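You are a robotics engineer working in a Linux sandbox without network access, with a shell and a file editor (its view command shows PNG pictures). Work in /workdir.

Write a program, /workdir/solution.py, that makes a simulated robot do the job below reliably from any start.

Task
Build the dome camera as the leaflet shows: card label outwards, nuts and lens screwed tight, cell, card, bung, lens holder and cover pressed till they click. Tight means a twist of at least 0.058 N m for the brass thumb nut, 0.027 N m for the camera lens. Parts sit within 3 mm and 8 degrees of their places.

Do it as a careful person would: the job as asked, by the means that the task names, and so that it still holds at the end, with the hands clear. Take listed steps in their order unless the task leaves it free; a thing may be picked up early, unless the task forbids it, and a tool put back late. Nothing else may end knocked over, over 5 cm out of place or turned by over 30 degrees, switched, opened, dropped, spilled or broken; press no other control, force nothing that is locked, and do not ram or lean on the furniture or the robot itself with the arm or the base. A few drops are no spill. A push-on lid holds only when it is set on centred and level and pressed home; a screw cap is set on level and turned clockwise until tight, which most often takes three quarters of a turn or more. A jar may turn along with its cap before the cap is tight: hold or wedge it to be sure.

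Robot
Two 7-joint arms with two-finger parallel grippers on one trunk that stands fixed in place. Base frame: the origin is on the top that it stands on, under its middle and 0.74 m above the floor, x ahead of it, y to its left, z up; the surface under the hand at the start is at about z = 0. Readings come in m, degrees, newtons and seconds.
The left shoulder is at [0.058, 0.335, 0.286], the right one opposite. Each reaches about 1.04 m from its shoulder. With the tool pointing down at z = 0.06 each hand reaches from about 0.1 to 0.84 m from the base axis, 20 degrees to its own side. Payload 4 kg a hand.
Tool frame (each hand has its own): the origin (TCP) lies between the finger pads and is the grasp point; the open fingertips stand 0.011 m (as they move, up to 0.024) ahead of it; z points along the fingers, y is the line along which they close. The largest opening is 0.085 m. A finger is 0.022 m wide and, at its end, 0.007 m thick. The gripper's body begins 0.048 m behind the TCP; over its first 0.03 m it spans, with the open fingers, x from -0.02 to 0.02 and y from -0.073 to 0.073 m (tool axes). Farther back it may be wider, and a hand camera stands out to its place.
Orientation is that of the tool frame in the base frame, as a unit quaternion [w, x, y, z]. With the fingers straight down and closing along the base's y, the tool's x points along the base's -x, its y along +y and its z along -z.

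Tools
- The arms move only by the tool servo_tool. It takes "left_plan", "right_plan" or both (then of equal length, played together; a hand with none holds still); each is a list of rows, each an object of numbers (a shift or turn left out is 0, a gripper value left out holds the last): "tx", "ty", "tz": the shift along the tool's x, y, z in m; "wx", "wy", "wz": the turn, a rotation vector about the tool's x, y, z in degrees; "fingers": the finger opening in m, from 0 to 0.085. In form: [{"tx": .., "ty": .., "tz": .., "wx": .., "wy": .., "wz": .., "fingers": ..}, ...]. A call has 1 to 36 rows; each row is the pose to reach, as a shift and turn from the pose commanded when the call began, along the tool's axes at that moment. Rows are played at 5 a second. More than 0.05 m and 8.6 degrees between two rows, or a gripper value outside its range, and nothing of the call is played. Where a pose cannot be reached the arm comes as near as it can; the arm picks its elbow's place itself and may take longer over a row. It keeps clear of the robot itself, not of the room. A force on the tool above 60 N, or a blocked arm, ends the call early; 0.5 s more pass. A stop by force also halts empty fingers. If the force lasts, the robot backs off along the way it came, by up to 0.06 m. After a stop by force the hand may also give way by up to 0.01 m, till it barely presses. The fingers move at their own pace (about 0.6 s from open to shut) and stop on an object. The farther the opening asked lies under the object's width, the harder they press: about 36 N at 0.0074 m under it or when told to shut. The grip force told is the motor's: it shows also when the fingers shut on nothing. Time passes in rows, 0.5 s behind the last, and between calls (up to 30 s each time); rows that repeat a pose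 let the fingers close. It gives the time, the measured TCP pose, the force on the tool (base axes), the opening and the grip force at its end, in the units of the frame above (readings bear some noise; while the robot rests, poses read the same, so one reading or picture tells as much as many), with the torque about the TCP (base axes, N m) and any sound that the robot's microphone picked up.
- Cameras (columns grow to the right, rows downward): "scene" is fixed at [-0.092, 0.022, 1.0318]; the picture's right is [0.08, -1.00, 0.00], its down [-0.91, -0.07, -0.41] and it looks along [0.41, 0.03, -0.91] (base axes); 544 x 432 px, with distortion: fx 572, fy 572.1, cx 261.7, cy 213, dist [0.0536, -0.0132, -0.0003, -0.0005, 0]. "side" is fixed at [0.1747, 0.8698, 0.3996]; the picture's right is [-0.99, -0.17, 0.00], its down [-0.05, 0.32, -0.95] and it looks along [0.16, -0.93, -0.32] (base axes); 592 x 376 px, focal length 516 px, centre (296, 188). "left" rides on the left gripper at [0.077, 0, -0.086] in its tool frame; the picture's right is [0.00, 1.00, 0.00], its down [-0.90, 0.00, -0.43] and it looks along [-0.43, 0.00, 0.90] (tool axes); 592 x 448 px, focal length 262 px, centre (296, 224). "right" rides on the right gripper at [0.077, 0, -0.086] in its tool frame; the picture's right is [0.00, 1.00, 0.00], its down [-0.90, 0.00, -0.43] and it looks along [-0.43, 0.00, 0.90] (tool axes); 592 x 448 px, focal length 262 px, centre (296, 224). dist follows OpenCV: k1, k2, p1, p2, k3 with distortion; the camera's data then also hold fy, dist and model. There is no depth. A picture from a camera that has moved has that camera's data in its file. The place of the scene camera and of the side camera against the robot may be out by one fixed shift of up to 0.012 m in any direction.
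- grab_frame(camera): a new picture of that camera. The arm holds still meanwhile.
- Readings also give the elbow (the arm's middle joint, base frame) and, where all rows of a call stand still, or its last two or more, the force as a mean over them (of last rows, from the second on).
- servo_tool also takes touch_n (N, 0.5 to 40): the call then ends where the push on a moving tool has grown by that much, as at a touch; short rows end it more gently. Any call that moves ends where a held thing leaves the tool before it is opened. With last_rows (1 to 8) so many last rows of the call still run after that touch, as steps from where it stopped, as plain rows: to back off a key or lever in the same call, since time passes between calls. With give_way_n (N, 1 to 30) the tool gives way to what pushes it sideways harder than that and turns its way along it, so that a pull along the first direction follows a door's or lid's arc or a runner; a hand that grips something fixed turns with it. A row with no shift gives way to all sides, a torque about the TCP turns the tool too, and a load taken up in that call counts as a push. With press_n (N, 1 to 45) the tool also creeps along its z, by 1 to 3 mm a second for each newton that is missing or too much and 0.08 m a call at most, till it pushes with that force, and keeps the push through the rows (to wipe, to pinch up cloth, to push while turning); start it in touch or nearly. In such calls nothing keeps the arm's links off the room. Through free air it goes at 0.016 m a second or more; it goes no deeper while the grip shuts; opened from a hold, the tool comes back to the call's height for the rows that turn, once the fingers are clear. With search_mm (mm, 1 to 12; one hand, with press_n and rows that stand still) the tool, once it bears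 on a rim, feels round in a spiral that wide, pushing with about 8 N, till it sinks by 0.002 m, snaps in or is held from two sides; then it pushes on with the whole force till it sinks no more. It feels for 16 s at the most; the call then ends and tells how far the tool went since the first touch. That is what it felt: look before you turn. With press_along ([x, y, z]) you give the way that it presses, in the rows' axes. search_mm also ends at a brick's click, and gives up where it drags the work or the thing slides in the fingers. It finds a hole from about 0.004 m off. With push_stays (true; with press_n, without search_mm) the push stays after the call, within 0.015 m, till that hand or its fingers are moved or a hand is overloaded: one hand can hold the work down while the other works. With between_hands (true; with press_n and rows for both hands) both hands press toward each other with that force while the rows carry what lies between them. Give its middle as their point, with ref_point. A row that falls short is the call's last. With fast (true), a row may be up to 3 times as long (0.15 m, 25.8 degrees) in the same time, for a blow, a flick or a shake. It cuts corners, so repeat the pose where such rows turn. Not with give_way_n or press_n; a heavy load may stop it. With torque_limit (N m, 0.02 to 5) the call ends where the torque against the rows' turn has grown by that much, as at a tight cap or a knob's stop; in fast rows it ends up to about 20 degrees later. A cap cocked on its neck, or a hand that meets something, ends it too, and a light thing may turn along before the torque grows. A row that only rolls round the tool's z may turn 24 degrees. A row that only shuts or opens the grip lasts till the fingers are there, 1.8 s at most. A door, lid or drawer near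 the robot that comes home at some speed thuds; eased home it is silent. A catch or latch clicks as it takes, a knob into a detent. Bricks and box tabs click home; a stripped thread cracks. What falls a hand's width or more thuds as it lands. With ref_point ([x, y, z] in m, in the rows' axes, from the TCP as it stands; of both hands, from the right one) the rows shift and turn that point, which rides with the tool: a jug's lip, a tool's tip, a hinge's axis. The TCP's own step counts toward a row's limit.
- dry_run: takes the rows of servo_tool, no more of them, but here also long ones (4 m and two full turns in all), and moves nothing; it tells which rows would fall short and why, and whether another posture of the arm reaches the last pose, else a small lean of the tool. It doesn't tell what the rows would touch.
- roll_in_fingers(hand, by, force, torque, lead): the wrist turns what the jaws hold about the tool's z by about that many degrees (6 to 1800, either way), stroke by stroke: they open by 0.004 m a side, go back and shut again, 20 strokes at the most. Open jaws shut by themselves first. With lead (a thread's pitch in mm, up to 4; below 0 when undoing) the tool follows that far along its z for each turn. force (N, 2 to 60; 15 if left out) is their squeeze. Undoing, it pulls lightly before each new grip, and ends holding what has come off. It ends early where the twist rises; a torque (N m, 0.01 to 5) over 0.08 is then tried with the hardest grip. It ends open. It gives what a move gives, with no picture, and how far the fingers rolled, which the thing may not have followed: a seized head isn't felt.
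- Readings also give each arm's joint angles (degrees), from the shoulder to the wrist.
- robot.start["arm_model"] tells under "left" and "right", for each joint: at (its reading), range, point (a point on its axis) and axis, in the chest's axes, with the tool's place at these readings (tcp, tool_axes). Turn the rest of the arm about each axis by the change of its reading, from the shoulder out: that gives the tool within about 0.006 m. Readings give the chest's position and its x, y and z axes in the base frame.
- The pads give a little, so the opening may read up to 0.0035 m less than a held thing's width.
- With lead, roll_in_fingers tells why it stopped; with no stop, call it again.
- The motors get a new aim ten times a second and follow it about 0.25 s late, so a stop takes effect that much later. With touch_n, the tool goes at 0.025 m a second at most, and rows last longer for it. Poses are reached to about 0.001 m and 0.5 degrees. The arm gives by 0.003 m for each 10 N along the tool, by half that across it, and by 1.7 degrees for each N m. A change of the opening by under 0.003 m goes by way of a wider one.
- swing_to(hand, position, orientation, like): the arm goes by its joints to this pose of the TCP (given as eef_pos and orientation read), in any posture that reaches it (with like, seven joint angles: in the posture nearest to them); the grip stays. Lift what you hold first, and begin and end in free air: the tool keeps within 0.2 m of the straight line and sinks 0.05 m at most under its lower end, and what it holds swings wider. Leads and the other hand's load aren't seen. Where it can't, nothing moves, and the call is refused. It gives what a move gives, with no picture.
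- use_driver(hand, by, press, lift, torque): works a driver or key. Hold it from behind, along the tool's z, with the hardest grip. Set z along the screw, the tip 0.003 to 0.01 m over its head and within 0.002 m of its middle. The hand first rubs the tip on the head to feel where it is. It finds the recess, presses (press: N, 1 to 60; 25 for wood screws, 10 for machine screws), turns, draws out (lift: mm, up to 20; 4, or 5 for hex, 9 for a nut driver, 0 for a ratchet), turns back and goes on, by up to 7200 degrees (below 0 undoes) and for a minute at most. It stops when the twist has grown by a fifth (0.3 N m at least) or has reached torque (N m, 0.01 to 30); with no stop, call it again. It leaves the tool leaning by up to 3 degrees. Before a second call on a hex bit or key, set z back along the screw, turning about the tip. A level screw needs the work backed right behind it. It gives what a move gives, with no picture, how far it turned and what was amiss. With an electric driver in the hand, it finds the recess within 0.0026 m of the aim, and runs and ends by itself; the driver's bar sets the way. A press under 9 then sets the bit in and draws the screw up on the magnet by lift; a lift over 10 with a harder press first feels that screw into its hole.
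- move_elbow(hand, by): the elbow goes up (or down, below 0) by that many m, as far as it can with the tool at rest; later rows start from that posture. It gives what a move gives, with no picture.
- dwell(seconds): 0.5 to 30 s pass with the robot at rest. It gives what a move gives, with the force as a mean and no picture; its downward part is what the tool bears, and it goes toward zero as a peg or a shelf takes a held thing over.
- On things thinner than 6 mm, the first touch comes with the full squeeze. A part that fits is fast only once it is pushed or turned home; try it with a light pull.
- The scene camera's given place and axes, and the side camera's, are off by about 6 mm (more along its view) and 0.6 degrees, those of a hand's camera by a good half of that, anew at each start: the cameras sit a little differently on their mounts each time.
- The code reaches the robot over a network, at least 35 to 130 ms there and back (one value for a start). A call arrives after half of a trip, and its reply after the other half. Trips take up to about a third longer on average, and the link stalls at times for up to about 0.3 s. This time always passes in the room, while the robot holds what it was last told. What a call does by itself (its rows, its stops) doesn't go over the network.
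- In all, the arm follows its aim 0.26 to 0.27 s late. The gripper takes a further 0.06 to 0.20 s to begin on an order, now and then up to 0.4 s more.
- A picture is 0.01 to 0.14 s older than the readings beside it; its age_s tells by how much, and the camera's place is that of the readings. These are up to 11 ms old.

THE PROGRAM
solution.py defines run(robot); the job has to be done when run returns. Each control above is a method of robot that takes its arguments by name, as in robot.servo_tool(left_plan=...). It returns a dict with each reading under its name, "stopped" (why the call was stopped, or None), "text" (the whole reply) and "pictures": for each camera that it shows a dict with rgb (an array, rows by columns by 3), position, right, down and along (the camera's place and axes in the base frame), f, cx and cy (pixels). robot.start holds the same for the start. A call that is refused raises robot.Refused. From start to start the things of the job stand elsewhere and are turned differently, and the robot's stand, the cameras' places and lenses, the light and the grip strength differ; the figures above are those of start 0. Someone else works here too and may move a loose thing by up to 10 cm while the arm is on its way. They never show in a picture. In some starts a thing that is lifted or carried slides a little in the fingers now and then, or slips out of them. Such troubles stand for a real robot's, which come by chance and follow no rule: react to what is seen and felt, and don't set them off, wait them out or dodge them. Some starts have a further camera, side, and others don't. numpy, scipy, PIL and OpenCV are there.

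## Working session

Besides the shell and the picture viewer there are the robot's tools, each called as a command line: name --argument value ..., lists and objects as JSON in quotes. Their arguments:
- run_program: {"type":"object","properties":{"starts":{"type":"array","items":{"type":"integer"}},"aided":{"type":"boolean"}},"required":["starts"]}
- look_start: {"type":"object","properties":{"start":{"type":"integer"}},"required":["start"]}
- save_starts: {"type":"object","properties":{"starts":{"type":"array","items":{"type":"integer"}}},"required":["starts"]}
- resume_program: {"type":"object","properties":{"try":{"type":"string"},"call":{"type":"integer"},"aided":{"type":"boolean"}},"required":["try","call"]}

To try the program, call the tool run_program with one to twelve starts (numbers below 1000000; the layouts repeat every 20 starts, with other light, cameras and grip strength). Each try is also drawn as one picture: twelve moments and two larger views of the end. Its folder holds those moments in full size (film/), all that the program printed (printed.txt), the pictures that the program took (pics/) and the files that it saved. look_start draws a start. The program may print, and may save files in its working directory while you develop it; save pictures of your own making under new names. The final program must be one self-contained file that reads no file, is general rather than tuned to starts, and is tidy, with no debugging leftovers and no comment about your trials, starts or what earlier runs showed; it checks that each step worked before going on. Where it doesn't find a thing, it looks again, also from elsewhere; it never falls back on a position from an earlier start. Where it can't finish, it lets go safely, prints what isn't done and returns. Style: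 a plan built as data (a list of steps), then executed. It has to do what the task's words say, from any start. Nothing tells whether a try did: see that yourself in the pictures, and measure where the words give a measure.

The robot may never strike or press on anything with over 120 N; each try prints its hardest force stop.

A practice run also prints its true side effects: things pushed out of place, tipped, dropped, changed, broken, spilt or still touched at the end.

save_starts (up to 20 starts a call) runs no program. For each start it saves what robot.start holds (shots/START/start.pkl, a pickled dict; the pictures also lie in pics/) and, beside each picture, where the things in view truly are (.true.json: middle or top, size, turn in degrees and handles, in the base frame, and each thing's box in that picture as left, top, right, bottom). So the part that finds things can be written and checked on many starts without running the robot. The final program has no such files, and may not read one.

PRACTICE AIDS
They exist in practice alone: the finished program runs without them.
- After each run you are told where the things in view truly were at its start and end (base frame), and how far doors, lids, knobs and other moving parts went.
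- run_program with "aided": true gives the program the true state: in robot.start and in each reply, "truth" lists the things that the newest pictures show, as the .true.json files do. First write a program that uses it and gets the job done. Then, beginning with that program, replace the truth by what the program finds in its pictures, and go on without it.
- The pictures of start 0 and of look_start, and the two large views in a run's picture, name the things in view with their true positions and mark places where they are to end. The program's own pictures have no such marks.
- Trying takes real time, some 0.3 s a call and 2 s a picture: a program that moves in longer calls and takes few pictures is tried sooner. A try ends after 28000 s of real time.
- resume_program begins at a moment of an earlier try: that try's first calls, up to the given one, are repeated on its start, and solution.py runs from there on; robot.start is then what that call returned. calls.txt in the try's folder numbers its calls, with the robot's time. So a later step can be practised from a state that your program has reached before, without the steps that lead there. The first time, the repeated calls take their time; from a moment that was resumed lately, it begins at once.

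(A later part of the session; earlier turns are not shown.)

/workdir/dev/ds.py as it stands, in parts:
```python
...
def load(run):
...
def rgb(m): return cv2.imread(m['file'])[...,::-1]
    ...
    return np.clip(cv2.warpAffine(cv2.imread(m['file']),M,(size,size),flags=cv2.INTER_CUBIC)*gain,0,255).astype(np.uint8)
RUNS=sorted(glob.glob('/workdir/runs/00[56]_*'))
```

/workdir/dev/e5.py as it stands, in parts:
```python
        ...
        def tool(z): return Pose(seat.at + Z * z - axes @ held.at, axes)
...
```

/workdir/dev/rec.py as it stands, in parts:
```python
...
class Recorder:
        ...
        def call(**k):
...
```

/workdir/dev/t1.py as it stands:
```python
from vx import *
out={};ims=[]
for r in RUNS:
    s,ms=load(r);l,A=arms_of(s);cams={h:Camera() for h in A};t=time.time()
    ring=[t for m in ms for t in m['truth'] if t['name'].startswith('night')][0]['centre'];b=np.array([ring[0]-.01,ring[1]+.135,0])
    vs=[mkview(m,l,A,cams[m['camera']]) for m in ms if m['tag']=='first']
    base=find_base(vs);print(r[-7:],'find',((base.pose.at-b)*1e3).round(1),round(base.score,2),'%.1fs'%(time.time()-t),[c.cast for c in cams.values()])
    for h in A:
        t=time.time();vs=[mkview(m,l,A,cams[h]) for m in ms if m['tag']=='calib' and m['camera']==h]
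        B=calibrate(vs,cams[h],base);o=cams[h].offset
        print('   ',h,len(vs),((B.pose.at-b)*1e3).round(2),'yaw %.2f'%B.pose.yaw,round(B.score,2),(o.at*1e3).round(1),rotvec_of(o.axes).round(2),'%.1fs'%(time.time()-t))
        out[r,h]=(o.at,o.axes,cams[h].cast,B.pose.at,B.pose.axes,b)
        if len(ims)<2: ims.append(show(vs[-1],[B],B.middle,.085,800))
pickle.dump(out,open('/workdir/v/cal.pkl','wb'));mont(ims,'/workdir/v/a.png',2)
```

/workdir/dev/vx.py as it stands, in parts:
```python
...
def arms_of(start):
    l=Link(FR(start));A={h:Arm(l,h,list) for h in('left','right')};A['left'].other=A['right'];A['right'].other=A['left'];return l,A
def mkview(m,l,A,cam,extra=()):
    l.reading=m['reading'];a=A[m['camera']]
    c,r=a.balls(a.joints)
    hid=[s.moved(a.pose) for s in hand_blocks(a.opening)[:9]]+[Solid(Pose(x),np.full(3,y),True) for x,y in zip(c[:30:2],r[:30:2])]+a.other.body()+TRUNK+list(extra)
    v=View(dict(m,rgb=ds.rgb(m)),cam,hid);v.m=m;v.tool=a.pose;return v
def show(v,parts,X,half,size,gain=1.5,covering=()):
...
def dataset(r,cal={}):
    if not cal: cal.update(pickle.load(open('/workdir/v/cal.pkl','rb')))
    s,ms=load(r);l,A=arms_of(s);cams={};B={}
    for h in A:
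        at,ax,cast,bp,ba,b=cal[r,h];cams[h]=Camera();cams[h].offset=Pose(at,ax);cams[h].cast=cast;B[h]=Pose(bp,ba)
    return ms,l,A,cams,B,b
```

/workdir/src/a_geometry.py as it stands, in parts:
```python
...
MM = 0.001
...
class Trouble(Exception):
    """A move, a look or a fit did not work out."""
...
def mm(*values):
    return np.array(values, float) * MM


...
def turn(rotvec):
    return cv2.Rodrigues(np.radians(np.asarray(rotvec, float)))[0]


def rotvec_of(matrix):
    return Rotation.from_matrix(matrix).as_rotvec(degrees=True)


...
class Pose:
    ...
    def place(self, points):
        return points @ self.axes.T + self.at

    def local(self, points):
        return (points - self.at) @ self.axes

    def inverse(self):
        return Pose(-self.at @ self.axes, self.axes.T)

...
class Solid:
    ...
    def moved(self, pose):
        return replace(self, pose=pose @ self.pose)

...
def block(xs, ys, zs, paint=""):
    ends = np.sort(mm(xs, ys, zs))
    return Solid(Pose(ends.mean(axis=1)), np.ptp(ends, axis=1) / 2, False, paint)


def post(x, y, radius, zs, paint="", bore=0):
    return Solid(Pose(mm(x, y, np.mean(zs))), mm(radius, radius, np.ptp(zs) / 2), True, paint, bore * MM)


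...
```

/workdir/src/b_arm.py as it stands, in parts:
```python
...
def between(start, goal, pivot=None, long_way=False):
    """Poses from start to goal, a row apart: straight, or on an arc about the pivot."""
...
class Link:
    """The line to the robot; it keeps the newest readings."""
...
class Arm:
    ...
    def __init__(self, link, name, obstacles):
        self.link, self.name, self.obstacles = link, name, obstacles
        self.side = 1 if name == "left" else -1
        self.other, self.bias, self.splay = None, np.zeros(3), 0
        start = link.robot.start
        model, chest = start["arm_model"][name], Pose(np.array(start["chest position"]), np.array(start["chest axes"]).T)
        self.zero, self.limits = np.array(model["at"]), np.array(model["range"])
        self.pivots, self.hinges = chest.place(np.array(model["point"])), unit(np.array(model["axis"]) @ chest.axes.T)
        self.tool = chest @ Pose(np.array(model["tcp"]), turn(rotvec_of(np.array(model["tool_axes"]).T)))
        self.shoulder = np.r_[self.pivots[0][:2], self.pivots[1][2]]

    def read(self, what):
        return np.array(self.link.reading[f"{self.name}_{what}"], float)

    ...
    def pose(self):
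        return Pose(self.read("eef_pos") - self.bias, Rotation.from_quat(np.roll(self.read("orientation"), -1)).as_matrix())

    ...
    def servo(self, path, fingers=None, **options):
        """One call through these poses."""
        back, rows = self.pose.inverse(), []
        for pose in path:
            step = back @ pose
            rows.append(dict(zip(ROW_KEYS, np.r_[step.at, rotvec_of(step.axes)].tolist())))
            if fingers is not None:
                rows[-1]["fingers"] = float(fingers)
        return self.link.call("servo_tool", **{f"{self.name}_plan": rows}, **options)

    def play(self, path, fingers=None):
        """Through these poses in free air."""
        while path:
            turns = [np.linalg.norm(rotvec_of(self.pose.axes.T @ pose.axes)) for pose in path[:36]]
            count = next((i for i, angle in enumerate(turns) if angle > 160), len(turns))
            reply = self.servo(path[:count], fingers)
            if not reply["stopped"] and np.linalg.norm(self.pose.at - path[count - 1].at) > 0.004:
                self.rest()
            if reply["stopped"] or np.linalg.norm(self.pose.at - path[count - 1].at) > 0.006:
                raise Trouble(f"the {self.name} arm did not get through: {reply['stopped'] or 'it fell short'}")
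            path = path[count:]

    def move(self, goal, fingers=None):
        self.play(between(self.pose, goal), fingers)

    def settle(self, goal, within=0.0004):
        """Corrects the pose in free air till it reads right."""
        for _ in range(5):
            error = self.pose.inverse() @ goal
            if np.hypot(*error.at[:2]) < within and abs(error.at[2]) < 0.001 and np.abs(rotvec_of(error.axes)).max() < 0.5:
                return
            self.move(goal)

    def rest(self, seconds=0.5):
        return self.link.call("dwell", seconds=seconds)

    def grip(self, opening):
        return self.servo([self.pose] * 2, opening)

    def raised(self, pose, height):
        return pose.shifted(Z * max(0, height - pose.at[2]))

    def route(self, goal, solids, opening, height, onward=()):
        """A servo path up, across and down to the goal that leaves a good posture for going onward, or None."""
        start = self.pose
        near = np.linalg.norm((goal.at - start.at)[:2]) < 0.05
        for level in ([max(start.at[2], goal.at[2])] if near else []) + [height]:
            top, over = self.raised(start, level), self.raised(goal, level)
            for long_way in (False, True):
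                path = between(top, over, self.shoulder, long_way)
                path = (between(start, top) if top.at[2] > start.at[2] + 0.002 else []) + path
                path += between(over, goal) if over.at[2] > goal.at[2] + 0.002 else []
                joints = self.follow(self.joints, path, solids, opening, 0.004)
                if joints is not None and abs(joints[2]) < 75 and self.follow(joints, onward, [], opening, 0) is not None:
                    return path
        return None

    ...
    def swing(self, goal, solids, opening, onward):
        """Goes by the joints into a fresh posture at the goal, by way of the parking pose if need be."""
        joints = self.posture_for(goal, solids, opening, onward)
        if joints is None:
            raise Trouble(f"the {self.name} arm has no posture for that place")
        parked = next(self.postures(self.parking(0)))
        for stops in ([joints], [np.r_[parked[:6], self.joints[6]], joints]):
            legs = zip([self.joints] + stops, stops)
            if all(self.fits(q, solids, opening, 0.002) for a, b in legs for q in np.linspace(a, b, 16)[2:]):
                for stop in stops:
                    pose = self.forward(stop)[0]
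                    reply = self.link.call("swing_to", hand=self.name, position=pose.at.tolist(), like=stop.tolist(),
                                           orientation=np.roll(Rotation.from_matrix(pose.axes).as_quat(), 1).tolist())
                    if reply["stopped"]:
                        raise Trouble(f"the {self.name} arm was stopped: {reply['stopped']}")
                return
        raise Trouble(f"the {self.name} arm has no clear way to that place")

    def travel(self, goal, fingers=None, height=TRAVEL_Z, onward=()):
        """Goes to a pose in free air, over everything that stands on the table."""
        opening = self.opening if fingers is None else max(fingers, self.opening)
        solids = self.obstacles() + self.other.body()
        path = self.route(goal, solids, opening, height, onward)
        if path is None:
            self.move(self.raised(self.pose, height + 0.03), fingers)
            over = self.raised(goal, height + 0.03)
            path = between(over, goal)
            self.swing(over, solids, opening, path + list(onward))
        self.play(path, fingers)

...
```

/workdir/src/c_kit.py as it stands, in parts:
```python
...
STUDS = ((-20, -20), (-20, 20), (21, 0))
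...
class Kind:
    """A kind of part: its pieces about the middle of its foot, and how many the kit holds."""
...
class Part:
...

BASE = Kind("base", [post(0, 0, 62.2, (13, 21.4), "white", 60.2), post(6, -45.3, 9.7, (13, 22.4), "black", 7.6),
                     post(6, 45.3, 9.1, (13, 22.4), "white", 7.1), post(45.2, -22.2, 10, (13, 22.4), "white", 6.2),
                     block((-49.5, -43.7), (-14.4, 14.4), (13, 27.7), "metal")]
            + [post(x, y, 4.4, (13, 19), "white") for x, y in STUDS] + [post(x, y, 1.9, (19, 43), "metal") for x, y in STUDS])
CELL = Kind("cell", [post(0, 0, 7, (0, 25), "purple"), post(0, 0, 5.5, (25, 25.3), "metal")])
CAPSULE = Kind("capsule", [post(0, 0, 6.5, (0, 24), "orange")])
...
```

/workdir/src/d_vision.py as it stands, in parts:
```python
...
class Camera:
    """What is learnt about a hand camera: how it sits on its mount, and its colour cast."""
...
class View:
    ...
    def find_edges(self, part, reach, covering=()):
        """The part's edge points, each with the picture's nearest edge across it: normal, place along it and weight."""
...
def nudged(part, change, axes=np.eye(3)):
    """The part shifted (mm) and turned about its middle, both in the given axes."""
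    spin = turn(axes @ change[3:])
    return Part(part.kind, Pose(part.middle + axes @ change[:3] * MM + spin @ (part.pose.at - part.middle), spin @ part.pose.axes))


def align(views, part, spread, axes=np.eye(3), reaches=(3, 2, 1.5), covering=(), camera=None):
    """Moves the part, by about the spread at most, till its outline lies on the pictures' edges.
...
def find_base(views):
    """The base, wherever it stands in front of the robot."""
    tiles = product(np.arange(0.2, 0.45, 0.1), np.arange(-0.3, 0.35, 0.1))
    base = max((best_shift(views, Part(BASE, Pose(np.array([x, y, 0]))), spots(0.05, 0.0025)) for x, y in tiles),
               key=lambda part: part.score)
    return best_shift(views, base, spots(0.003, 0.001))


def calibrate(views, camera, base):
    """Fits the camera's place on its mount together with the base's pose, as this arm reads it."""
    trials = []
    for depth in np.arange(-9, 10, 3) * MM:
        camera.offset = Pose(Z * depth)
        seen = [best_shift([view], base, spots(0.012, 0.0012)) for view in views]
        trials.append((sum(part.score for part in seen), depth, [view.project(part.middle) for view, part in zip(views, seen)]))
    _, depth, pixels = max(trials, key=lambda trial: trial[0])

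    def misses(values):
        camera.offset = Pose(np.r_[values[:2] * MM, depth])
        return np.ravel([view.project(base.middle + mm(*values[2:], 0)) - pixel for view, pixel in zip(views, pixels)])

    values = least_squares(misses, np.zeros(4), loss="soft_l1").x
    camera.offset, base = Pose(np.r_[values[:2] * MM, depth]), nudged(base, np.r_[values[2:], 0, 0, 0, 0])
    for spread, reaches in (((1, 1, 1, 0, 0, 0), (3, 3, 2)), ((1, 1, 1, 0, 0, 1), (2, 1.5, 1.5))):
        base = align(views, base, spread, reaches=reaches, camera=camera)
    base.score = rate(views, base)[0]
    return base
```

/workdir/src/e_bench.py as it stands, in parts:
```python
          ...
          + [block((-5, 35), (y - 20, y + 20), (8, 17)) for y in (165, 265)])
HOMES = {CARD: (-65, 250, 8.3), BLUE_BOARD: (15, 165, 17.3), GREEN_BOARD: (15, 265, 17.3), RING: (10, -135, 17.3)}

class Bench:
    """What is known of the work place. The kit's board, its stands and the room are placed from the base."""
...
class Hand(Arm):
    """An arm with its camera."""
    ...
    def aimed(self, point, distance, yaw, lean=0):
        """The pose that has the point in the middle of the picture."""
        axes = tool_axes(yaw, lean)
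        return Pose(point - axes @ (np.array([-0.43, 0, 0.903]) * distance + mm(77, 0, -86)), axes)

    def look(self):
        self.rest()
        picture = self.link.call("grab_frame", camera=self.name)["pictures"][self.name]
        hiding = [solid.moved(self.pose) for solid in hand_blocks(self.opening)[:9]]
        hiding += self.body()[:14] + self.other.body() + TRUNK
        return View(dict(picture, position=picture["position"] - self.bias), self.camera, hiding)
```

resume_program --try "007_start25" --call 89

```text
start 25: the program ran to its end; ended at 258 s after 115 calls; force stops 0; side effects: none; picture: runs/008_start25/film.png
truly, at the start (base frame, m): drying capsule middle [0.155, -0.028, 0.012], turned 64.0 degrees; blue circuit board middle [0.335, 0.195, 0.023], turned -90.0 degrees; green sensor board middle [0.335, 0.295, 0.02], turned -90.0 degrees; board spacer middle [0.367, 0.352, 0.014], turned 168.0 degrees; board spacer middle [0.289, 0.39, 0.015], turned -22.0 degrees; board spacer middle [0.481, 0.255, 0.014], turned -47.0 degrees; night lamp ring middle [0.33, -0.105, 0.02], turned -90.0 degrees; lens collar middle [0.458, -0.081, 0.017], turned 13.0 degrees; clock cell middle [0.464, 0.137, 0.021], turned 177.0 degrees; memory card middle [0.255, 0.28, 0.024], turned -90.0 degrees; cable hole bung middle [0.225, 0.01, 0.018], turned 134.0 degrees; brass thumb nut middle [0.484, 0.09, 0.013], turned -38.0 degrees; brass thumb nut middle [0.427, 0.011, 0.013], turned 54.0 degrees; brass thumb nut middle [0.46, -0.165, 0.013], turned -174.0 degrees; lens holder middle [0.12, -0.043, 0.01], turned 91.0 degrees; camera lens middle [0.245, -0.31, 0.019], turned 137.0 degrees
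truly, at the end (base frame, m): drying capsule middle [0.155, -0.028, 0.012], turned 64.0 degrees; blue circuit board middle [0.335, 0.195, 0.023], turned -90.0 degrees; green sensor board middle [0.335, 0.295, 0.02], turned -90.0 degrees; board spacer middle [0.367, 0.352, 0.015], turned 168.0 degrees; board spacer middle [0.289, 0.39, 0.015], turned -22.0 degrees; board spacer middle [0.481, 0.255, 0.014], turned -47.0 degrees; night lamp ring middle [0.33, -0.105, 0.02], turned -90.0 degrees; lens collar middle [0.458, -0.081, 0.017], turned 13.0 degrees; clock cell middle [0.326, -0.015, 0.027], turned 177.0 degrees; memory card middle [0.255, 0.28, 0.024], turned -90.0 degrees; cable hole bung middle [0.225, 0.01, 0.018], turned 134.0 degrees; brass thumb nut middle [0.484, 0.09, 0.013], turned -38.0 degrees; brass thumb nut middle [0.427, 0.011, 0.013], turned 54.0 degrees; brass thumb nut middle [0.46, -0.165, 0.013], turned -174.0 degrees; lens holder middle [0.12, -0.043, 0.01], turned 91.0 degrees; camera lens middle [0.245, -0.31, 0.019], turned 137.0 degrees
```

```bash
cd /workdir; ls runs | tail -2; R=$(ls runs | tail -1); head -40 runs/$R/log.txt | grep -v "^right\|^chest" | cut -c1-220; grep "^# [SULH]" runs/$R/log.txt
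```

```text
007_start5
008_start25
1 t142 servo l 2  p [326.2 -17.   48.5] yaw 90.0 tilt 0.4 F [-0.4, 0.7, 0.5] Tz 0.0 op 17.3 g 0 j3 -11 j7 27   
# time: 141.6
left_eef_pos: [0.3262, -0.017, 0.0485]
left_orientation: [-0.002, -0.707, 0.707, -0.003]
left_wrist_force: [-0.4, 0.7, 0.5]
left_mean force: [-0.32, 0.11, 0.06]
left_torque: [0.01, 0.01, 0.0]
left_opening: 0.0173
left_finger_force: 0.1
left_joint angles: [44.5, 38.7, -11.2, 107.6, 12.1, 34.5, 26.7]
left_elbow: [0.2498, 0.151, 0.613]
left joints allow a turn about the tool's z of: [200.0, -270.0]
2 t143 servo l 2  p [325.9 -15.8  92.1] yaw 90.0 tilt 0.5 F [1.1, -0.3, -0.4] Tz 0.02 op 17.3 g 0 j3 -13 j7 28   
# time: 142.6
left_eef_pos: [0.3259, -0.0158, 0.0921]
left_orientation: [-0.002, -0.707, 0.707, -0.004]
left_wrist_force: [1.1, -0.3, -0.4]
left_torque: [0.0, 0.0, 0.02]
left_opening: 0.0173
left_finger_force: 0.1
left_joint angles: [43.2, 33.7, -13.0, 106.1, 10.7, 40.8, 27.9]
left_elbow: [0.2338, 0.1761, 0.6348]
# STEP tx 0.0002 [[0.0, 0.0, -0.3, -0.3, -0.3, -0.3, -0.3, -0.5, -0.5, 0.5, 0.3, 0.4], [0.0, 0.0, -1.0, -1.0, -1.0, -1.0, -1.0, -2.1, -2.0, -2.1, -2.1, -2.1], [0.0, 0.0, 0.1, 0.0, 0.1, 0.1, 0.1, 0.0, 0.0, 0.2, 0.0, 0.1]]
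# STEP tx -0.0002 [[0.0, -0.1, -0.1, 0.0, 0.0, -0.1, -0.5, -0.5, -0.2, -0.2, -0.2, -0.2], [0.0, 0.0, 0.0, 0.0, 0.0, 0.0, 0.7, 0.7, 1.8, 1.8, 1.8, 1.8], [0.0, 0.0, 0.0, 0.0, 0.0, 0.0, -0.1, -0.3, -0.4, -0.3, -0.4, -0.3]]
# STEP ty 0.0002 [[0.0, 0.0, -1.2, -1.2, -1.2, -1.2, -1.2, -2.2, -2.2, -2.2, -2.2, -2.2], [0.0, 0.0, 0.2, 0.2, 0.2, 0.2, 0.2, 0.3, 0.4, 0.4, 0.4, 0.4], [0.0, 0.0, -0.2, -0.1, -0.2, -0.2, -0.2, 0.0, 0.0, 0.0, 0.0, 0.0]]
# STEP ty -0.0002 [[0.0, 0.0, 0.0, 0.0, 1.1, 1.1, 1.1, 1.1, 1.1, 2.0, 2.1, 2.1], [0.0, 0.0, 0.0, 0.0, -0.2, -0.3, -0.3, -0.3, -0.3, -0.3, -0.4, -0.4], [0.0, 0.0, 0.0, 0.0, -0.1, -0.1, 0.0, -0.1, 0.0, 0.9, -0.2, -0.2]]
# UPDOWN tx [[0.0, 0.2, 0.5, 0.0, 0.3, 0.6, 0.2, -0.1, 0.1, 0.0], [0.0, 0.5, 0.3, -0.6, 0.3, 0.2, -0.9, -0.7, -1.2, -1.2], [0.0, -0.4, 0.2, -0.2, -0.7, -0.7, -0.5, -0.2, -0.8, -0.3]]
# UPDOWN ty [[0.0, -0.5, -0.5, -1.0, -0.9, -1.3, -1.3, -1.2, -2.4, -1.4], [0.0, 0.0, 0.0, -0.1, -0.6, -0.3, -0.2, -0.1, 0.3, -0.4], [0.0, -0.1, 0.2, -0.4, -0.2, -0.4, 0.0, -0.3, 0.1, -0.4]]
# LOOP [[0.0, -0.2, 0.4, 0.5, 0.6, 0.3, 0.4, 0.5, 0.0, 0.2], [0.0, -0.3, -0.9, -1.1, -1.1, -1.4, -1.2, -1.7, -2.1, -3.0], [0.0, -0.3, -0.7, -0.6, -0.3, -1.0, -0.4, 0.1, -0.4, -0.1]]
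# HOLD [[0.0, 0.0, -0.7, -0.7, 0.0, 0.0, -0.5, -0.5, -0.1, -0.1, 0.1, 0.1], [0.0, 0.0, -3.2, -3.1, -6.4, -6.4, -9.5, -9.5, -12.5, -12.5, -15.7, -15.7], [0.0, 0.0, 0.4, 0.4, 0.2, 0.2, 0.4, 0.4, 0.4, 0.3, 0.1, 0.2]]
```

```bash
cd /workdir && cat > dev/e6.py <<'E'
def run(robot):
    rec = Recorder(robot); link = Link(rec); bench = Bench(); note = rec.note
    a = Hand(link, 'left', bench)
    def rows(L, **k):
        r = link.call('servo_tool', left_plan=L, **k); return r
    rows([dict(tz=0)] * 2)
    for i in range(5): rows([dict(tz=-0.002)])
    rows([dict(tz=0)] * 8, press_n=12)
    rows([dict(tz=0)] * 2)
    rows([dict(tz=0)] * 6, press_n=1)
    rows([dict(tz=0)] * 8, press_n=20)
    rows([dict(fingers=0.017)] * 2)
    a.rest(1)
    for i in range(7): rows([dict(tz=-0.003)])
E
./build dev/rec.py dev/e6.py
```

```text
841 solution.py
```

resume_program --try "007_start25" --call 89

```text
start 25: the program ran to its end; ended at 160 s after 19 calls; force stops 0; side effects: none; picture: runs/009_start25/film.png
truly, at the start (base frame, m): drying capsule middle [0.155, -0.028, 0.012], turned 64.0 degrees; blue circuit board middle [0.335, 0.195, 0.023], turned -90.0 degrees; green sensor board middle [0.335, 0.295, 0.02], turned -90.0 degrees; board spacer middle [0.367, 0.352, 0.014], turned 168.0 degrees; board spacer middle [0.289, 0.39, 0.015], turned -22.0 degrees; board spacer middle [0.481, 0.255, 0.014], turned -47.0 degrees; night lamp ring middle [0.33, -0.105, 0.02], turned -90.0 degrees; lens collar middle [0.458, -0.081, 0.017], turned 13.0 degrees; clock cell middle [0.464, 0.137, 0.021], turned 177.0 degrees; memory card middle [0.255, 0.28, 0.024], turned -90.0 degrees; cable hole bung middle [0.225, 0.01, 0.018], turned 134.0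 degrees; brass thumb nut middle [0.484, 0.09, 0.013], turned -38.0 degrees; brass thumb nut middle [0.427, 0.011, 0.013], turned 54.0 degrees; brass thumb nut middle [0.46, -0.165, 0.013], turned -174.0 degrees; lens holder middle [0.12, -0.043, 0.01], turned 91.0 degrees; camera lens middle [0.245, -0.31, 0.019], turned 137.0 degrees
truly, at the end (base frame, m): drying capsule middle [0.155, -0.028, 0.012], turned 64.0 degrees; blue circuit board middle [0.335, 0.195, 0.023], turned -90.0 degrees; green sensor board middle [0.335, 0.295, 0.02], turned -90.0 degrees; board spacer middle [0.367, 0.352, 0.015], turned 168.0 degrees; board spacer middle [0.289, 0.39, 0.015], turned -22.0 degrees; board spacer middle [0.481, 0.255, 0.014], turned -47.0 degrees; night lamp ring middle [0.33, -0.105, 0.02], turned -90.0 degrees; lens collar middle [0.458, -0.081, 0.017], turned 13.0 degrees; clock cell middle [0.326, -0.014, 0.027], turned 176.0 degrees; memory card middle [0.255, 0.28, 0.024], turned -90.0 degrees; cable hole bung middle [0.225, 0.01, 0.018], turned 134.0 degrees; brass thumb nut middle [0.484, 0.09, 0.013], turned -38.0 degrees; brass thumb nut middle [0.427, 0.011, 0.013], turned 54.0 degrees; brass thumb nut middle [0.46, -0.165, 0.013], turned -174.0 degrees; lens holder middle [0.12, -0.043, 0.01], turned 91.0 degrees; camera lens middle [0.245, -0.31, 0.019], turned 137.0 degrees
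```

```bash
cd /workdir; R=$(ls runs | tail -1); ./lg $R . 40 150
```

```text
1 t141 servo l 2 p [326.5 -17.5 48. ] yaw 90.0 tilt 0.4 F [-5.6, 6.8, 35.9] Tz 0.08 op 14.4 g 25 
2 t142 servo l 1 p [326.5 -17.6 48. ] yaw 90.0 tilt 0.4 F [-4.9, 6.0, 31.1] Tz 0.09 op 14.4 g 25 
3 t142 servo l 1 p [326.5 -17.6 48.1] yaw 89.8 tilt 0.5 F [-4.2, 3.5, 26.7] Tz 0.1 op 14.4 g 25 
4 t143 servo l 1 p [326.6 -17.6 48.1] yaw 89.8 tilt 0.6 F [-3.5, 2.2, 22.4] Tz 0.05 op 14.4 g 24 
5 t144 servo l 1 p [326.6 -17.5 48.1] yaw 89.8 tilt 0.6 F [-3.6, 0.4, 17.5] Tz 0.02 op 14.4 g 25 
6 t145 servo l 1 p [326.6 -17.6 48.1] yaw 89.8 tilt 0.5 F [-1.3, 0.9, 14.5] Tz 0.05 op 14.4 g 25 
7 t147 servo l 8 {'press_n': 12} p [326.6 -17.6 48.1] yaw 89.9 tilt 0.5 F [-2.0, 1.5, 12.1] Tz 0.02 op 14.4 g 25 
8 t148 servo l 2 p [326.6 -17.6 48.1] yaw 89.9 tilt 0.5 F [-1.6, -0.2, 12.0] Tz 0.03 op 14.4 g 25 
9 t150 servo l 6 {'press_n': 1} p [325.9 -16.8 48.6] yaw 89.8 tilt 0.5 F [1.4, -1.4, -0.2] Tz -0.02 op 14.4 g 25 
10 t152 servo l 8 {'press_n': 20} p [325.9 -16.8 48.2] yaw 89.8 tilt 0.5 F [-1.3, 2.3, 17.7] Tz -0.01 op 14.4 g 25 
11 t153 servo l 2 p [325.5 -16.4 48.4] yaw 89.8 tilt 0.5 F [-0.2, 0.4, 0.4] Tz -0.01 op 17.3 g 0 
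12 t155 dwell l 0 {'seconds': 1} p [325.6 -16.5 48.6] yaw 89.8 tilt 0.5 F [-0.3, -1.4, -0.6] Tz 0.0 op 17.3 g 0 
13 t155 servo l 1 p [326.3 -17.1 47.7] yaw 89.7 tilt 0.6 F [-1.7, 1.7, 12.1] Tz 0.03 op 17.3 g 1 
14 t156 servo l 1 p [326.1 -17.1 47.8] yaw 89.8 tilt 0.6 F [-0.2, 0.0, 5.5] Tz 0.01 op 17.3 g 0 
15 t157 servo l 1 p [325.9 -16.1 48.1] yaw 89.8 tilt 0.5 F [-1.9, -0.3, 1.5] Tz 0.05 op 17.3 g 0 
16 t158 servo l 1 p [325.8 -15.3 51.3] yaw 89.8 tilt 0.5 F [0.9, -0.5, 0.1] Tz 0.0 op 17.3 g 0 
17 t158 servo l 1 p [325.2 -16.2 53.5] yaw 89.8 tilt 0.5 F [-1.1, 0.0, 0.0] Tz -0.01 op 17.3 g 0 
18 t159 servo l 1 p [325.3 -16.2 57. ] yaw 89.8 tilt 0.6 F [0.7, -0.8, -0.5] Tz 0.02 op 17.3 g 0 
19 t160 servo l 1 p [326.2 -16. 60.2] yaw 89.8 tilt 0.5 F [0.3, -0.6, -1.2] Tz -0.02 op 17.3 g 0 
```

```bash
cd /workdir
cat > dev/t4.py <<'E'
from vx import *
for r in sorted(glob.glob('/workdir/runs/007*'))[:2]:
  s,ms=load(r);l,A=arms_of(s)
  ring=[t for m in ms for t in m['truth'] if t['name'].startswith('night')][0]['centre'];b=np.array([ring[0]-.01,ring[1]+.135,0])
  for h in A:
    cam=Camera();vs=[mkview(m,l,A,cam) for m in ms if m['tag']=='calib' and m['camera']==h]
    B=calibrate(vs,cam,Part(BASE,Pose(b)));o0=cam.offset;f0=vs[0].focus
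    found=[v.find_edges(B,1.5) for v in vs]
    print(r[-7:],h,f0,vs[0].centre,'ages',[v.m.get('age_s') for v in vs])
    def res(x,mask):
        p=np.zeros(len(mask));p[mask]=x
        cam.offset=o0@Pose(p[6:9]*MM,turn(p[9:12]));P=nudged(B,p[:6]+[0,0,-B.pose.at[2]*1e3,0,0,0]).pose;out=[]
        for v,(pt,n,pl,w) in zip(vs,found):
            q=v.pose.local(P.place(pt));u=q[:,:2]/q[:,2:];u=u*(1+p[13]/100*(u**2).sum(1,keepdims=True));u=u*f0*(1+p[12]/100)+v.centre
            out.append(((u*n).sum(1)-pl)*w)
        return np.concatenate(out)
    for name,idx in (('z fixed',[]),('z',[2]),('f',[12]),('z f',[2,12]),('tilt',[3,4]),('z f k tilt',[2,3,4,12,13])):
        mask=np.zeros(14,bool);mask[[0,1,5,6,7,8,9,10,11]+idx]=True
        R=least_squares(res,np.zeros(mask.sum()),args=(mask,),loss='cauchy',f_scale=.4);p=np.zeros(14);p[mask]=R.x
        print('   ',name.ljust(10),'cost %.1f'%R.cost,p[[2,3,4,12,13]].round(2),(cam.offset.at*1e3).round(1))
    for v in vs:
        T=v.tool.inverse()@v.mount;print('      ',(T.at*1e3).round(2),rotvec_of(T.axes).round(2))
E
cd dev; python t4.py
```

```text
start25 left 262.5 [295.5 223.5] ages [0.019, 0.02, 0.032, 0.042, 0.026]
    z fixed    cost 300.2 [0. 0. 0. 0. 0.] [-0.7 -4.  -1.6]
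    z          cost 201.4 [2.63 0.   0.   0.   0.  ] [-0.5 -0.1 -4. ]
    f          cost 278.7 [0.   0.   0.   7.55 0.  ] [ -0.4  -3.6 -14.1]
    z f        cost 201.4 [ 2.65  0.    0.   -0.16  0.  ] [-0.5 -0.1 -3.7]
    tilt       cost 297.0 [ 0.   -0.35 -0.01  0.    0.  ] [-0.8 -3.4 -1.7]
    z f k tilt cost 200.6 [ 2.65 -0.06  0.04 -0.16 -3.03] [-0.5 -0.2 -3.2]
       [ 77.   -0.3 -87.3] [-19.97 -20.02  88.41]
       [ 76.31  -0.02 -87.82] [-19.84 -19.92  88.35]
       [ 77.85  -0.13 -87.13] [-19.97 -19.97  88.45]
       [ 76.5    0.17 -87.59] [-20.05 -19.93  88.38]
       [ 76.48  -0.01 -87.24] [-20.07 -19.96  88.36]
start25 right 262.5 [295.5 223.5] ages [0.017, 0.049, 0.031, 0.04, 0.039]
    z fixed    cost 195.1 [0. 0. 0. 0. 0.] [ -1.6   0.5 -11.2]
    z          cost 185.4 [-0.56  0.    0.    0.    0.  ] [ -1.9  -0.  -10.8]
    f          cost 191.3 [ 0.    0.    0.   -2.04  0.  ] [-1.6  0.4 -7.7]
    z f        cost 185.4 [-0.57  0.    0.    0.08  0.  ] [ -1.9  -0.  -10.9]
    tilt       cost 194.3 [ 0.   -0.12  0.12  0.    0.  ] [ -1.5   0.3 -11.2]
    z f k tilt cost 183.9 [-0.56 -0.09  0.12  0.06 -2.96] [ -1.7  -0.5 -10.3]
       [ 75.83  -1.83 -83.35] [-19.91 -19.95  88.43]
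       [ 75.66  -0.72 -82.96] [-19.93 -20.08  88.31]
       [ 73.94   0.23 -84.19] [-19.98 -20.08  88.33]
       [ 76.     1.52 -83.7 ] [-20.02 -20.    88.36]
       [ 76.14   1.36 -83.11] [-19.99 -20.05  88.43]
start42 left 262.5 [295.5 223.5] ages [0.028, 0.035, 0.029, 0.053, 0.05]
    z fixed    cost 259.9 [0. 0. 0. 0. 0.] [ 1.6 -5.9  5.7]
    z          cost 174.7 [2. 0. 0. 0. 0.] [ 1.3 -3.2  3.9]
    f          cost 245.3 [0.  0.  0.  4.8 0. ] [ 2.  -5.6 -1.9]
    z f        cost 174.3 [ 2.07  0.    0.   -0.67  0.  ] [ 1.2 -3.2  4.9]
    tilt       cost 258.4 [ 0.   -0.15 -0.13  0.    0.  ] [ 1.4 -5.5  5.7]
    z f k tilt cost 172.4 [ 2.05 -0.08 -0.1  -0.67 -2.82] [ 1.1 -3.2  5.4]
       [ 77.08   0.2  -87.25] [-20.1  -19.95  88.32]
       [ 76.35   0.39 -86.82] [-20.05 -20.    88.31]
       [ 77.16  -0.05 -87.1 ] [-20.06 -20.03  88.3 ]
       [ 76.63  -0.4  -87.25] [-19.98 -20.05  88.32]
       [ 76.26  -0.18 -86.82] [-20.05 -20.03  88.26]
start42 right 262.5 [295.5 223.5] ages [0.037, 0.044, 0.044, 0.028, 0.032]
    z fixed    cost 213.9 [0. 0. 0. 0. 0.] [ 0.5  1.1 -5.9]
    z          cost 209.7 [-0.44  0.    0.    0.    0.  ] [ 0.2  0.6 -5.6]
    f          cost 212.6 [ 0.    0.    0.   -1.41  0.  ] [ 0.5  1.  -3.6]
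    z f        cost 209.7 [-0.45  0.    0.    0.15  0.  ] [ 0.2  0.6 -5.8]
    tilt       cost 213.9 [ 0.    0.03 -0.02  0.    0.  ] [ 0.5  1.1 -5.9]
    z f k tilt cost 209.4 [-0.44  0.03 -0.03  0.07 -1.84] [ 0.2  0.6 -5.3]
       [ 77.27   1.12 -84.94] [-19.98 -19.94  88.33]
       [ 79.09   0.24 -85.53] [-20.09 -19.91  88.39]
       [ 77.5   -0.64 -84.41] [-19.95 -19.98  88.3 ]
       [ 76.11  -1.09 -85.01] [-19.86 -20.12  88.4 ]
       [ 77.77  -1.47 -85.29] [-19.93 -19.93  88.33]
```

```bash
cd /workdir && cat > dev/t4.py <<'E'
from vx import *
for r in sorted(glob.glob('/workdir/runs/007*'))+RUNS[:5]:
  s,ms=load(r);l,A=arms_of(s)
  ring=[t for m in ms for t in m['truth'] if t['name'].startswith('night')][0]['centre'];b=np.array([ring[0]-.01,ring[1]+.135,0])
  for h in A:
    M=[];y=[];yr=[]
    for m in ms:
        if m['camera']!=h: continue
        l.reading=m['reading'];T=A[h].pose;M.append(np.c_[T.axes,np.eye(3)]);y.append(np.array(m['position'])-T.at)
        C=np.array([m[k] for k in('right','down','along')]).T;yr.append(rotvec_of(T.axes.T@C))
    M=np.vstack(M);y=np.concatenate(y);x=np.linalg.lstsq(M,y,rcond=None)[0]
    cam=Camera();vs=[mkview(m,l,A,cam) for m in ms if m['tag']=='calib' and m['camera']==h]
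    B=calibrate(vs,cam,Part(BASE,Pose(b)))
    print(r[-7:],h.ljust(5),'tool',(x[:3]*1e3).round(1),'world',(x[3:]*1e3).round(1),'res %.2f'%((M@x-y).std()*1e3),'rot',np.mean(yr,0).round(2),np.std(yr,0).round(2),'base',((B.pose.at-b)*1e3).round(1),'cam',(cam.offset.at*1e3).round(1))
print(ms[0]['position'],ms[0]['right'],ms[0]['along'])
E
cd dev; python t4.py
```

```text
start25 left  tool [ 76.8  -0.1 -85.9] world [-0.1 -0.3  1.6] res 0.15 rot [-19.99 -19.97  88.38] [0.06 0.03 0.03] base [-0.2 -0.3  2.6] cam [-0.6 -0.2 -3.9]
start25 right tool [ 76.1  -0.1 -85.4] world [ 0.2 -1.7 -2. ] res 0.15 rot [-19.97 -20.02  88.38] [0.04 0.05 0.04] base [ 0.  -1.6 -0.6] cam [ -1.9  -0.1 -10.7]
start42 left  tool [ 76.9  -0.1 -86.1] world [-0.1  0.3  1. ] res 0.12 rot [-20.05 -19.99  88.32] [0.05 0.04 0.04] base [-0.3  0.4  2. ] cam [ 1.2 -3.3  3.9]
start42 right tool [ 76.8   0.  -86.5] world [-0.6  1.3 -1.6] res 0.15 rot [-19.96 -19.96  88.35] [0.06 0.06 0.04] base [-0.7  1.4 -0.4] cam [ 0.2  0.5 -5.6]
_start5 left  tool [ 76.8  -0.1 -86.3] world [-0.2  0.1  0.9] res 0.12 rot [-20.03 -19.97  88.39] [0.03 0.02 0.05] base [-0.4  0.4  2.2] cam [-1.3 -1.   2.1]
_start5 right tool [ 76.8  -0.  -86.1] world [-1.1  0.9 -1.3] res 0.14 rot [-19.97 -20.    88.4 ] [0.05 0.05 0.05] base [-1.3  1.  -0.1] cam [ 1.1  1.9 -3.5]
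start13 left  tool [ 76.9  -0.1 -85.8] world [-0.4 -0.1  1.6] res 0.22 rot [-19.93 -20.04  88.47] [0.08 0.11 0.05] base [0.  0.2 2.7] cam [-3.6 -0.6 -6.4]
start13 right tool [ 76.8  -0.  -86.1] world [-1.6 -0.5 -1.5] res 0.26 rot [-20.   -19.98  88.46] [0.12 0.12 0.07] base [-1.3 -0.5 -0.2] cam [-3.7 -1.7 -1.5]
_start6 left  tool [ 76.8   0.  -86.3] world [0.1 0.3 0.9] res 0.19 rot [-19.99 -19.99  88.36] [0.08 0.04 0.05] base [-0.1  0.7  2.6] cam [ 0.5 -1.2 -2.7]
_start6 right tool [ 76.8   0.  -86.3] world [ 0.6  1.3 -1.2] res 0.21 rot [-19.96 -19.96  88.41] [0.07 0.07 0.06] base [0.6 1.5 0. ] cam [-2.8 -0.6 -3. ]
_start0 left  tool [ 76.7   0.1 -86.3] world [ 0.3 -0.2  1. ] res 0.27 rot [-20.02 -20.01  88.37] [0.08 0.09 0.07] base [0.  0.1 2.2] cam [-0.2  1.1 -7.8]
_start0 right tool [ 76.9   0.2 -85.8] world [ 1.2 -1.  -1. ] res 0.24 rot [-19.95 -19.98  88.37] [0.06 0.07 0.06] base [ 1.2 -0.9 -0.3] cam [ 1.5 -0.1  4.7]
start10 left  tool [ 76.9  -0.1 -86.1] world [ 0.2 -0.2  1.4] res 0.18 rot [-19.94 -19.99  88.41] [0.08 0.08 0.06] base [ 0.6 -0.2  2.7] cam [ 2.6 -2.  -1.1]
start10 right tool [ 76.9  -0.1 -85.6] world [ 1.3 -1.2 -0.9] res 0.23 rot [-20.01 -19.98  88.4 ] [0.07 0.09 0.05] base [ 1.4 -1.2  0.2] cam [1.5 2.5 3.2]
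start12 left  tool [ 76.9   0.1 -85.9] world [-0.3 -0.3  1.5] res 0.22 rot [-19.97 -20.01  88.36] [0.06 0.07 0.04] base [-0.2 -0.1  2.4] cam [-2.6 -1.5  0.4]
start12 right tool [ 76.9   0.2 -86.1] world [-1.6 -0.7 -1.4] res 0.21 rot [-20.   -19.97  88.37] [0.06 0.08 0.07] base [-1.4 -0.7 -0.5] cam [-1.5  0.6 -5.3]
[0.2527 0.2004 0.3575] [ 0.0022  1.     -0.0023] [ 0.4299 -0.003  -0.9029]
```

```bash
cd /workdir
python - <<'E'
s=open('src/b_arm.py').read()
s=s.replace("self.other, self.bias, self.splay = None, np.zeros(3), 0","self.other, self.splay, self.aim = None, 0, self.pose").replace(" - self.bias","")
s=s.replace('''        """One call through these poses."""
        back, rows = self.pose.inverse(), []''','''        """One call through these poses. Its rows count from the pose last commanded, the aim."""
        back, rows = self.aim.inverse(), []''')
s=s.replace('''        return self.link.call("servo_tool", **{f"{self.name}_plan": rows}, **options)
''','''        reply = self.link.call("servo_tool", **{f"{self.name}_plan": rows}, **options)
        astray = np.linalg.norm(self.pose.at - path[-1].at) > 0.005
        self.aim = self.pose if reply["stopped"] or astray or "press_n" in options else path[-1]
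        return reply
''')
s=s.replace("rotvec_of(self.pose.axes.T @ pose.axes)","rotvec_of(self.aim.axes.T @ pose.axes)")
s=s.replace('''            if not reply["stopped"] and np.linalg.norm(self.pose.at - path[count - 1].at) > 0.004:
                self.rest()
            if reply["stopped"] or np.linalg.norm(self.pose.at - path[count - 1].at) > 0.006:
''','''            if reply["stopped"] or np.linalg.norm(self.pose.at - path[count - 1].at) > 0.008:
''')
s=s.replace("self.play(between(self.pose, goal), fingers)","self.play(between(self.aim, goal), fingers)")
old=s[s.index("    def settle("):s.index("    def rest(")]
s=s.replace(old,'''    def settle(self, goal, within=0.0006):
        """Goes to a pose in free air and corrects it till it reads right."""
        self.move(goal)
        for _ in range(3):
            error = self.pose.inverse() @ goal
            tilt = rotvec_of(error.axes)
            if np.hypot(*error.at[:2]) < within and abs(error.at[2]) < 2 * within and np.abs(tilt).max() < 0.7:
                break
            self.move(self.aim @ Pose(0.7 * error.at, turn(0.7 * tilt * (np.abs(tilt) > 0.4))))
        self.aim = goal

''')
s=s.replace("return self.servo([self.pose] * 2, opening)","return self.servo([self.aim] * 2, opening)")
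s=s.replace("        start = self.pose\n        near","        start = self.aim\n        near")
s=s.replace('''                    if reply["stopped"]:
                        raise Trouble(f"the {self.name} arm was stopped''','''                    self.rest()
                    self.aim = self.pose
                    if reply["stopped"]:
                        raise Trouble(f"the {self.name} arm was stopped''')
s=s.replace("self.move(self.raised(self.pose, height + 0.03), fingers)","self.move(self.raised(self.aim, height + 0.03), fingers)")
s=s.replace('''            path = between(over, goal)
            self.swing(over, solids, opening, path + list(onward))
''','''            self.swing(over, solids, opening, between(over, goal) + list(onward))
            path = between(self.aim, goal)
''')
open('src/b_arm.py','w').write(s)
s=open('src/e_bench.py').read()
s=s.replace('position=picture["position"] - self.bias','position=self.pose.place(CAMERA_AT)').replace("+ mm(77, 0, -86))","+ CAMERA_AT)")
s=s.replace('HOMES = {','CAMERA_AT = mm(77, 0, -86)\nHOMES = {')
open('src/e_bench.py','w').write(s)
s=open('dev/vx.py').read()
s=s.replace("dict(m,rgb=ds.rgb(m))","dict(m,rgb=ds.rgb(m),position=a.pose.place(CAMERA_AT))")
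open('dev/vx.py','w').write(s)
s=open('src/c_kit.py').read()
old=s[s.index('BASE = Kind'):s.index('CELL = Kind')]
s=s.replace(old,'''BASE = Kind("base", [post(0, 0, 62.2, (14, 22.6), "white", 60.2), post(6, -45.3, 9.7, (14, 23.6), "black", 7.6),
                     post(6, 45.3, 9.1, (14, 23.6), "white", 7.1), post(45.2, -22.2, 10, (14, 23.6), "white", 6.2),
                     block((-49.5, -43.7), (-14.4, 14.4), (14, 28.9), "metal")]
            + [post(x, y, 4.4, (14, 20.2), "white") for x, y in STUDS] + [post(x, y, 1.9, (20.2, 43), "metal") for x, y in STUDS])
''')
open('src/c_kit.py','w').write(s)
s=open('src/d_vision.py').read()
s=s.replace("((1, 1, 1, 0, 0, 0), (3, 3, 2)), ((1, 1, 1, 0, 0, 1), (2, 1.5, 1.5))","((1, 1, 0, 0, 0, 0), (3, 3, 2)), ((1, 1, 0, 0, 0, 0.3), (2, 1.5, 1.5))").replace("together with the base's pose, as this arm reads it.","together with the base's pose.").replace("np.arange(-9, 10, 3) * MM","np.arange(-12, 13, 3) * MM")
open('src/d_vision.py','w').write(s)
s=open('dev/t1.py').read()
s=s.replace("base=find_base(vs);print","base=Part(BASE,Pose(b+[.002,-.002,0]));0 and print")
open('dev/t1.py','w').write(s)
s=open('dev/ds.py').read()
s=s.replace("runs/00[56]_*","runs/00[567]_*");open('dev/ds.py','w').write(s)
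E
cd dev; python t1.py | cut -c1-50 | paste - - ; cat > t5.py <<'E'
from vx import *
res={}
for r in RUNS:
    ms,l,A,cams,B,b=dataset(r)
    vs=[mkview(m,l,A,cams[m['camera']]) for m in ms if m['tag']=='calib']
    for i,pc in enumerate(BASE.pieces):
        k=Kind('x',[pc]);others=[q.moved(Pose(b)) for q in BASE.pieces if q is not pc]
        p=align(vs,Part(k,Pose(b)),(1,1,1,0,0,0),reaches=(1.5,1.5),covering=others)
        res.setdefault(i,[]).append((p.pose.at-b)*1e3)
for i,v in res.items(): pc=BASE.pieces[i];print(i,(pc.pose.at[:2]*1e3+np.median(v,0)[:2]).round(2),'top %.2f'%((pc.pose.at[2]+pc.half[2])*1e3+np.median(v,0)[2]),np.std(v,0).round(2))
E
python t5.py
```

```text
    left 4 [0.29 0.09 0.  ] yaw 0.35 0.59 [-3.5 -0	    right 4 [0.42 0.12 0.  ] yaw -0.18 0.57 [-4.1 
    left 4 [-0.18  0.25  0.  ] yaw 0.36 0.63 [ 0.4	    right 3 [-0.04 -0.02  0.  ] yaw -0.06 0.61 [-2
    left 4 [-0.36  0.3   0.  ] yaw 0.17 0.57 [ 0.4	    right 4 [-0.06  0.27  0.  ] yaw 0.53 0.58 [1.3
    left 3 [0.44 0.31 0.  ] yaw 0.40 0.57 [ 2.4 -1	    right 4 [0.08 0.18 0.  ] yaw 0.23 0.58 [1.4 2.
    left 4 [0.12 0.2  0.  ] yaw 0.06 0.6 [-1.6 -1.	    right 4 [ 0.05 -0.07  0.  ] yaw -0.09 0.58 [-0
    left 4 [-0.04 -0.06  0.  ] yaw 0.46 0.61 [-3.2	    right 4 [ 0.09 -0.07  0.  ] yaw -0.08 0.6 [-2.
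    left 4 [-0.06  0.07  0.  ] yaw 0.40 0.58 [ 2.5	    right 4 [-0.3  -0.05  0.  ] yaw 0.49 0.6 [ 2.9
    left 4 [ 0.11 -0.44  0.  ] yaw 0.25 0.58 [ 0.8	    right 4 [ 0.12 -0.16  0.  ] yaw -0.50 0.57 [ 6
    left 4 [0.08 0.21 0.  ] yaw 0.46 0.58 [-0.5 -1	    right 3 [ 0.04 -0.06  0.  ] yaw 0.06 0.57 [ 1.
    left 4 [ 0.2  -0.15  0.  ] yaw 0.58 0.6 [-3.  	    right 4 [ 0.12 -0.05  0.  ] yaw 0.12 0.57 [-1.
    left 5 [-0.09 -0.05  0.  ] yaw 0.22 0.57 [-0.8	    right 5 [-0.14 -0.03  0.  ] yaw -0.13 0.55 [-1
    left 5 [-0.08  0.14  0.  ] yaw 0.15 0.58 [ 1.3	    right 5 [0.07 0.09 0.  ] yaw -0.19 0.56 [ 0.6 
    left 5 [-0.21  0.28  0.  ] yaw 0.28 0.59 [-2. 	    right 5 [-0.17  0.06  0.  ] yaw 0.09 0.59 [ 1.
0 [0.02 0.09] top 22.48 [0.17 0.15 0.04]
1 [  6.17 -45.23] top 24.17 [0.19 0.16 0.09]
2 [ 5.94 45.44] top 23.44 [0.25 0.13 0.12]
3 [ 45.23 -21.94] top 23.52 [0.18 0.23 0.14]
4 [-46.58   0.02] top 28.95 [0.17 0.18 0.14]
5 [-20.14 -20.09] top 20.46 [0.16 0.11 0.1 ]
6 [-20.2   20.14] top 20.57 [0.17 0.12 0.12]
7 [21.2   0.14] top 20.49 [0.17 0.17 0.06]
8 [-20.05 -20.06] top 42.87 [0.12 0.12 0.37]
9 [-20.21  20.12] top 43.00 [0.12 0.11 0.45]
10 [21.23 -0.04] top 43.04 [0.2  0.17 0.36]
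```

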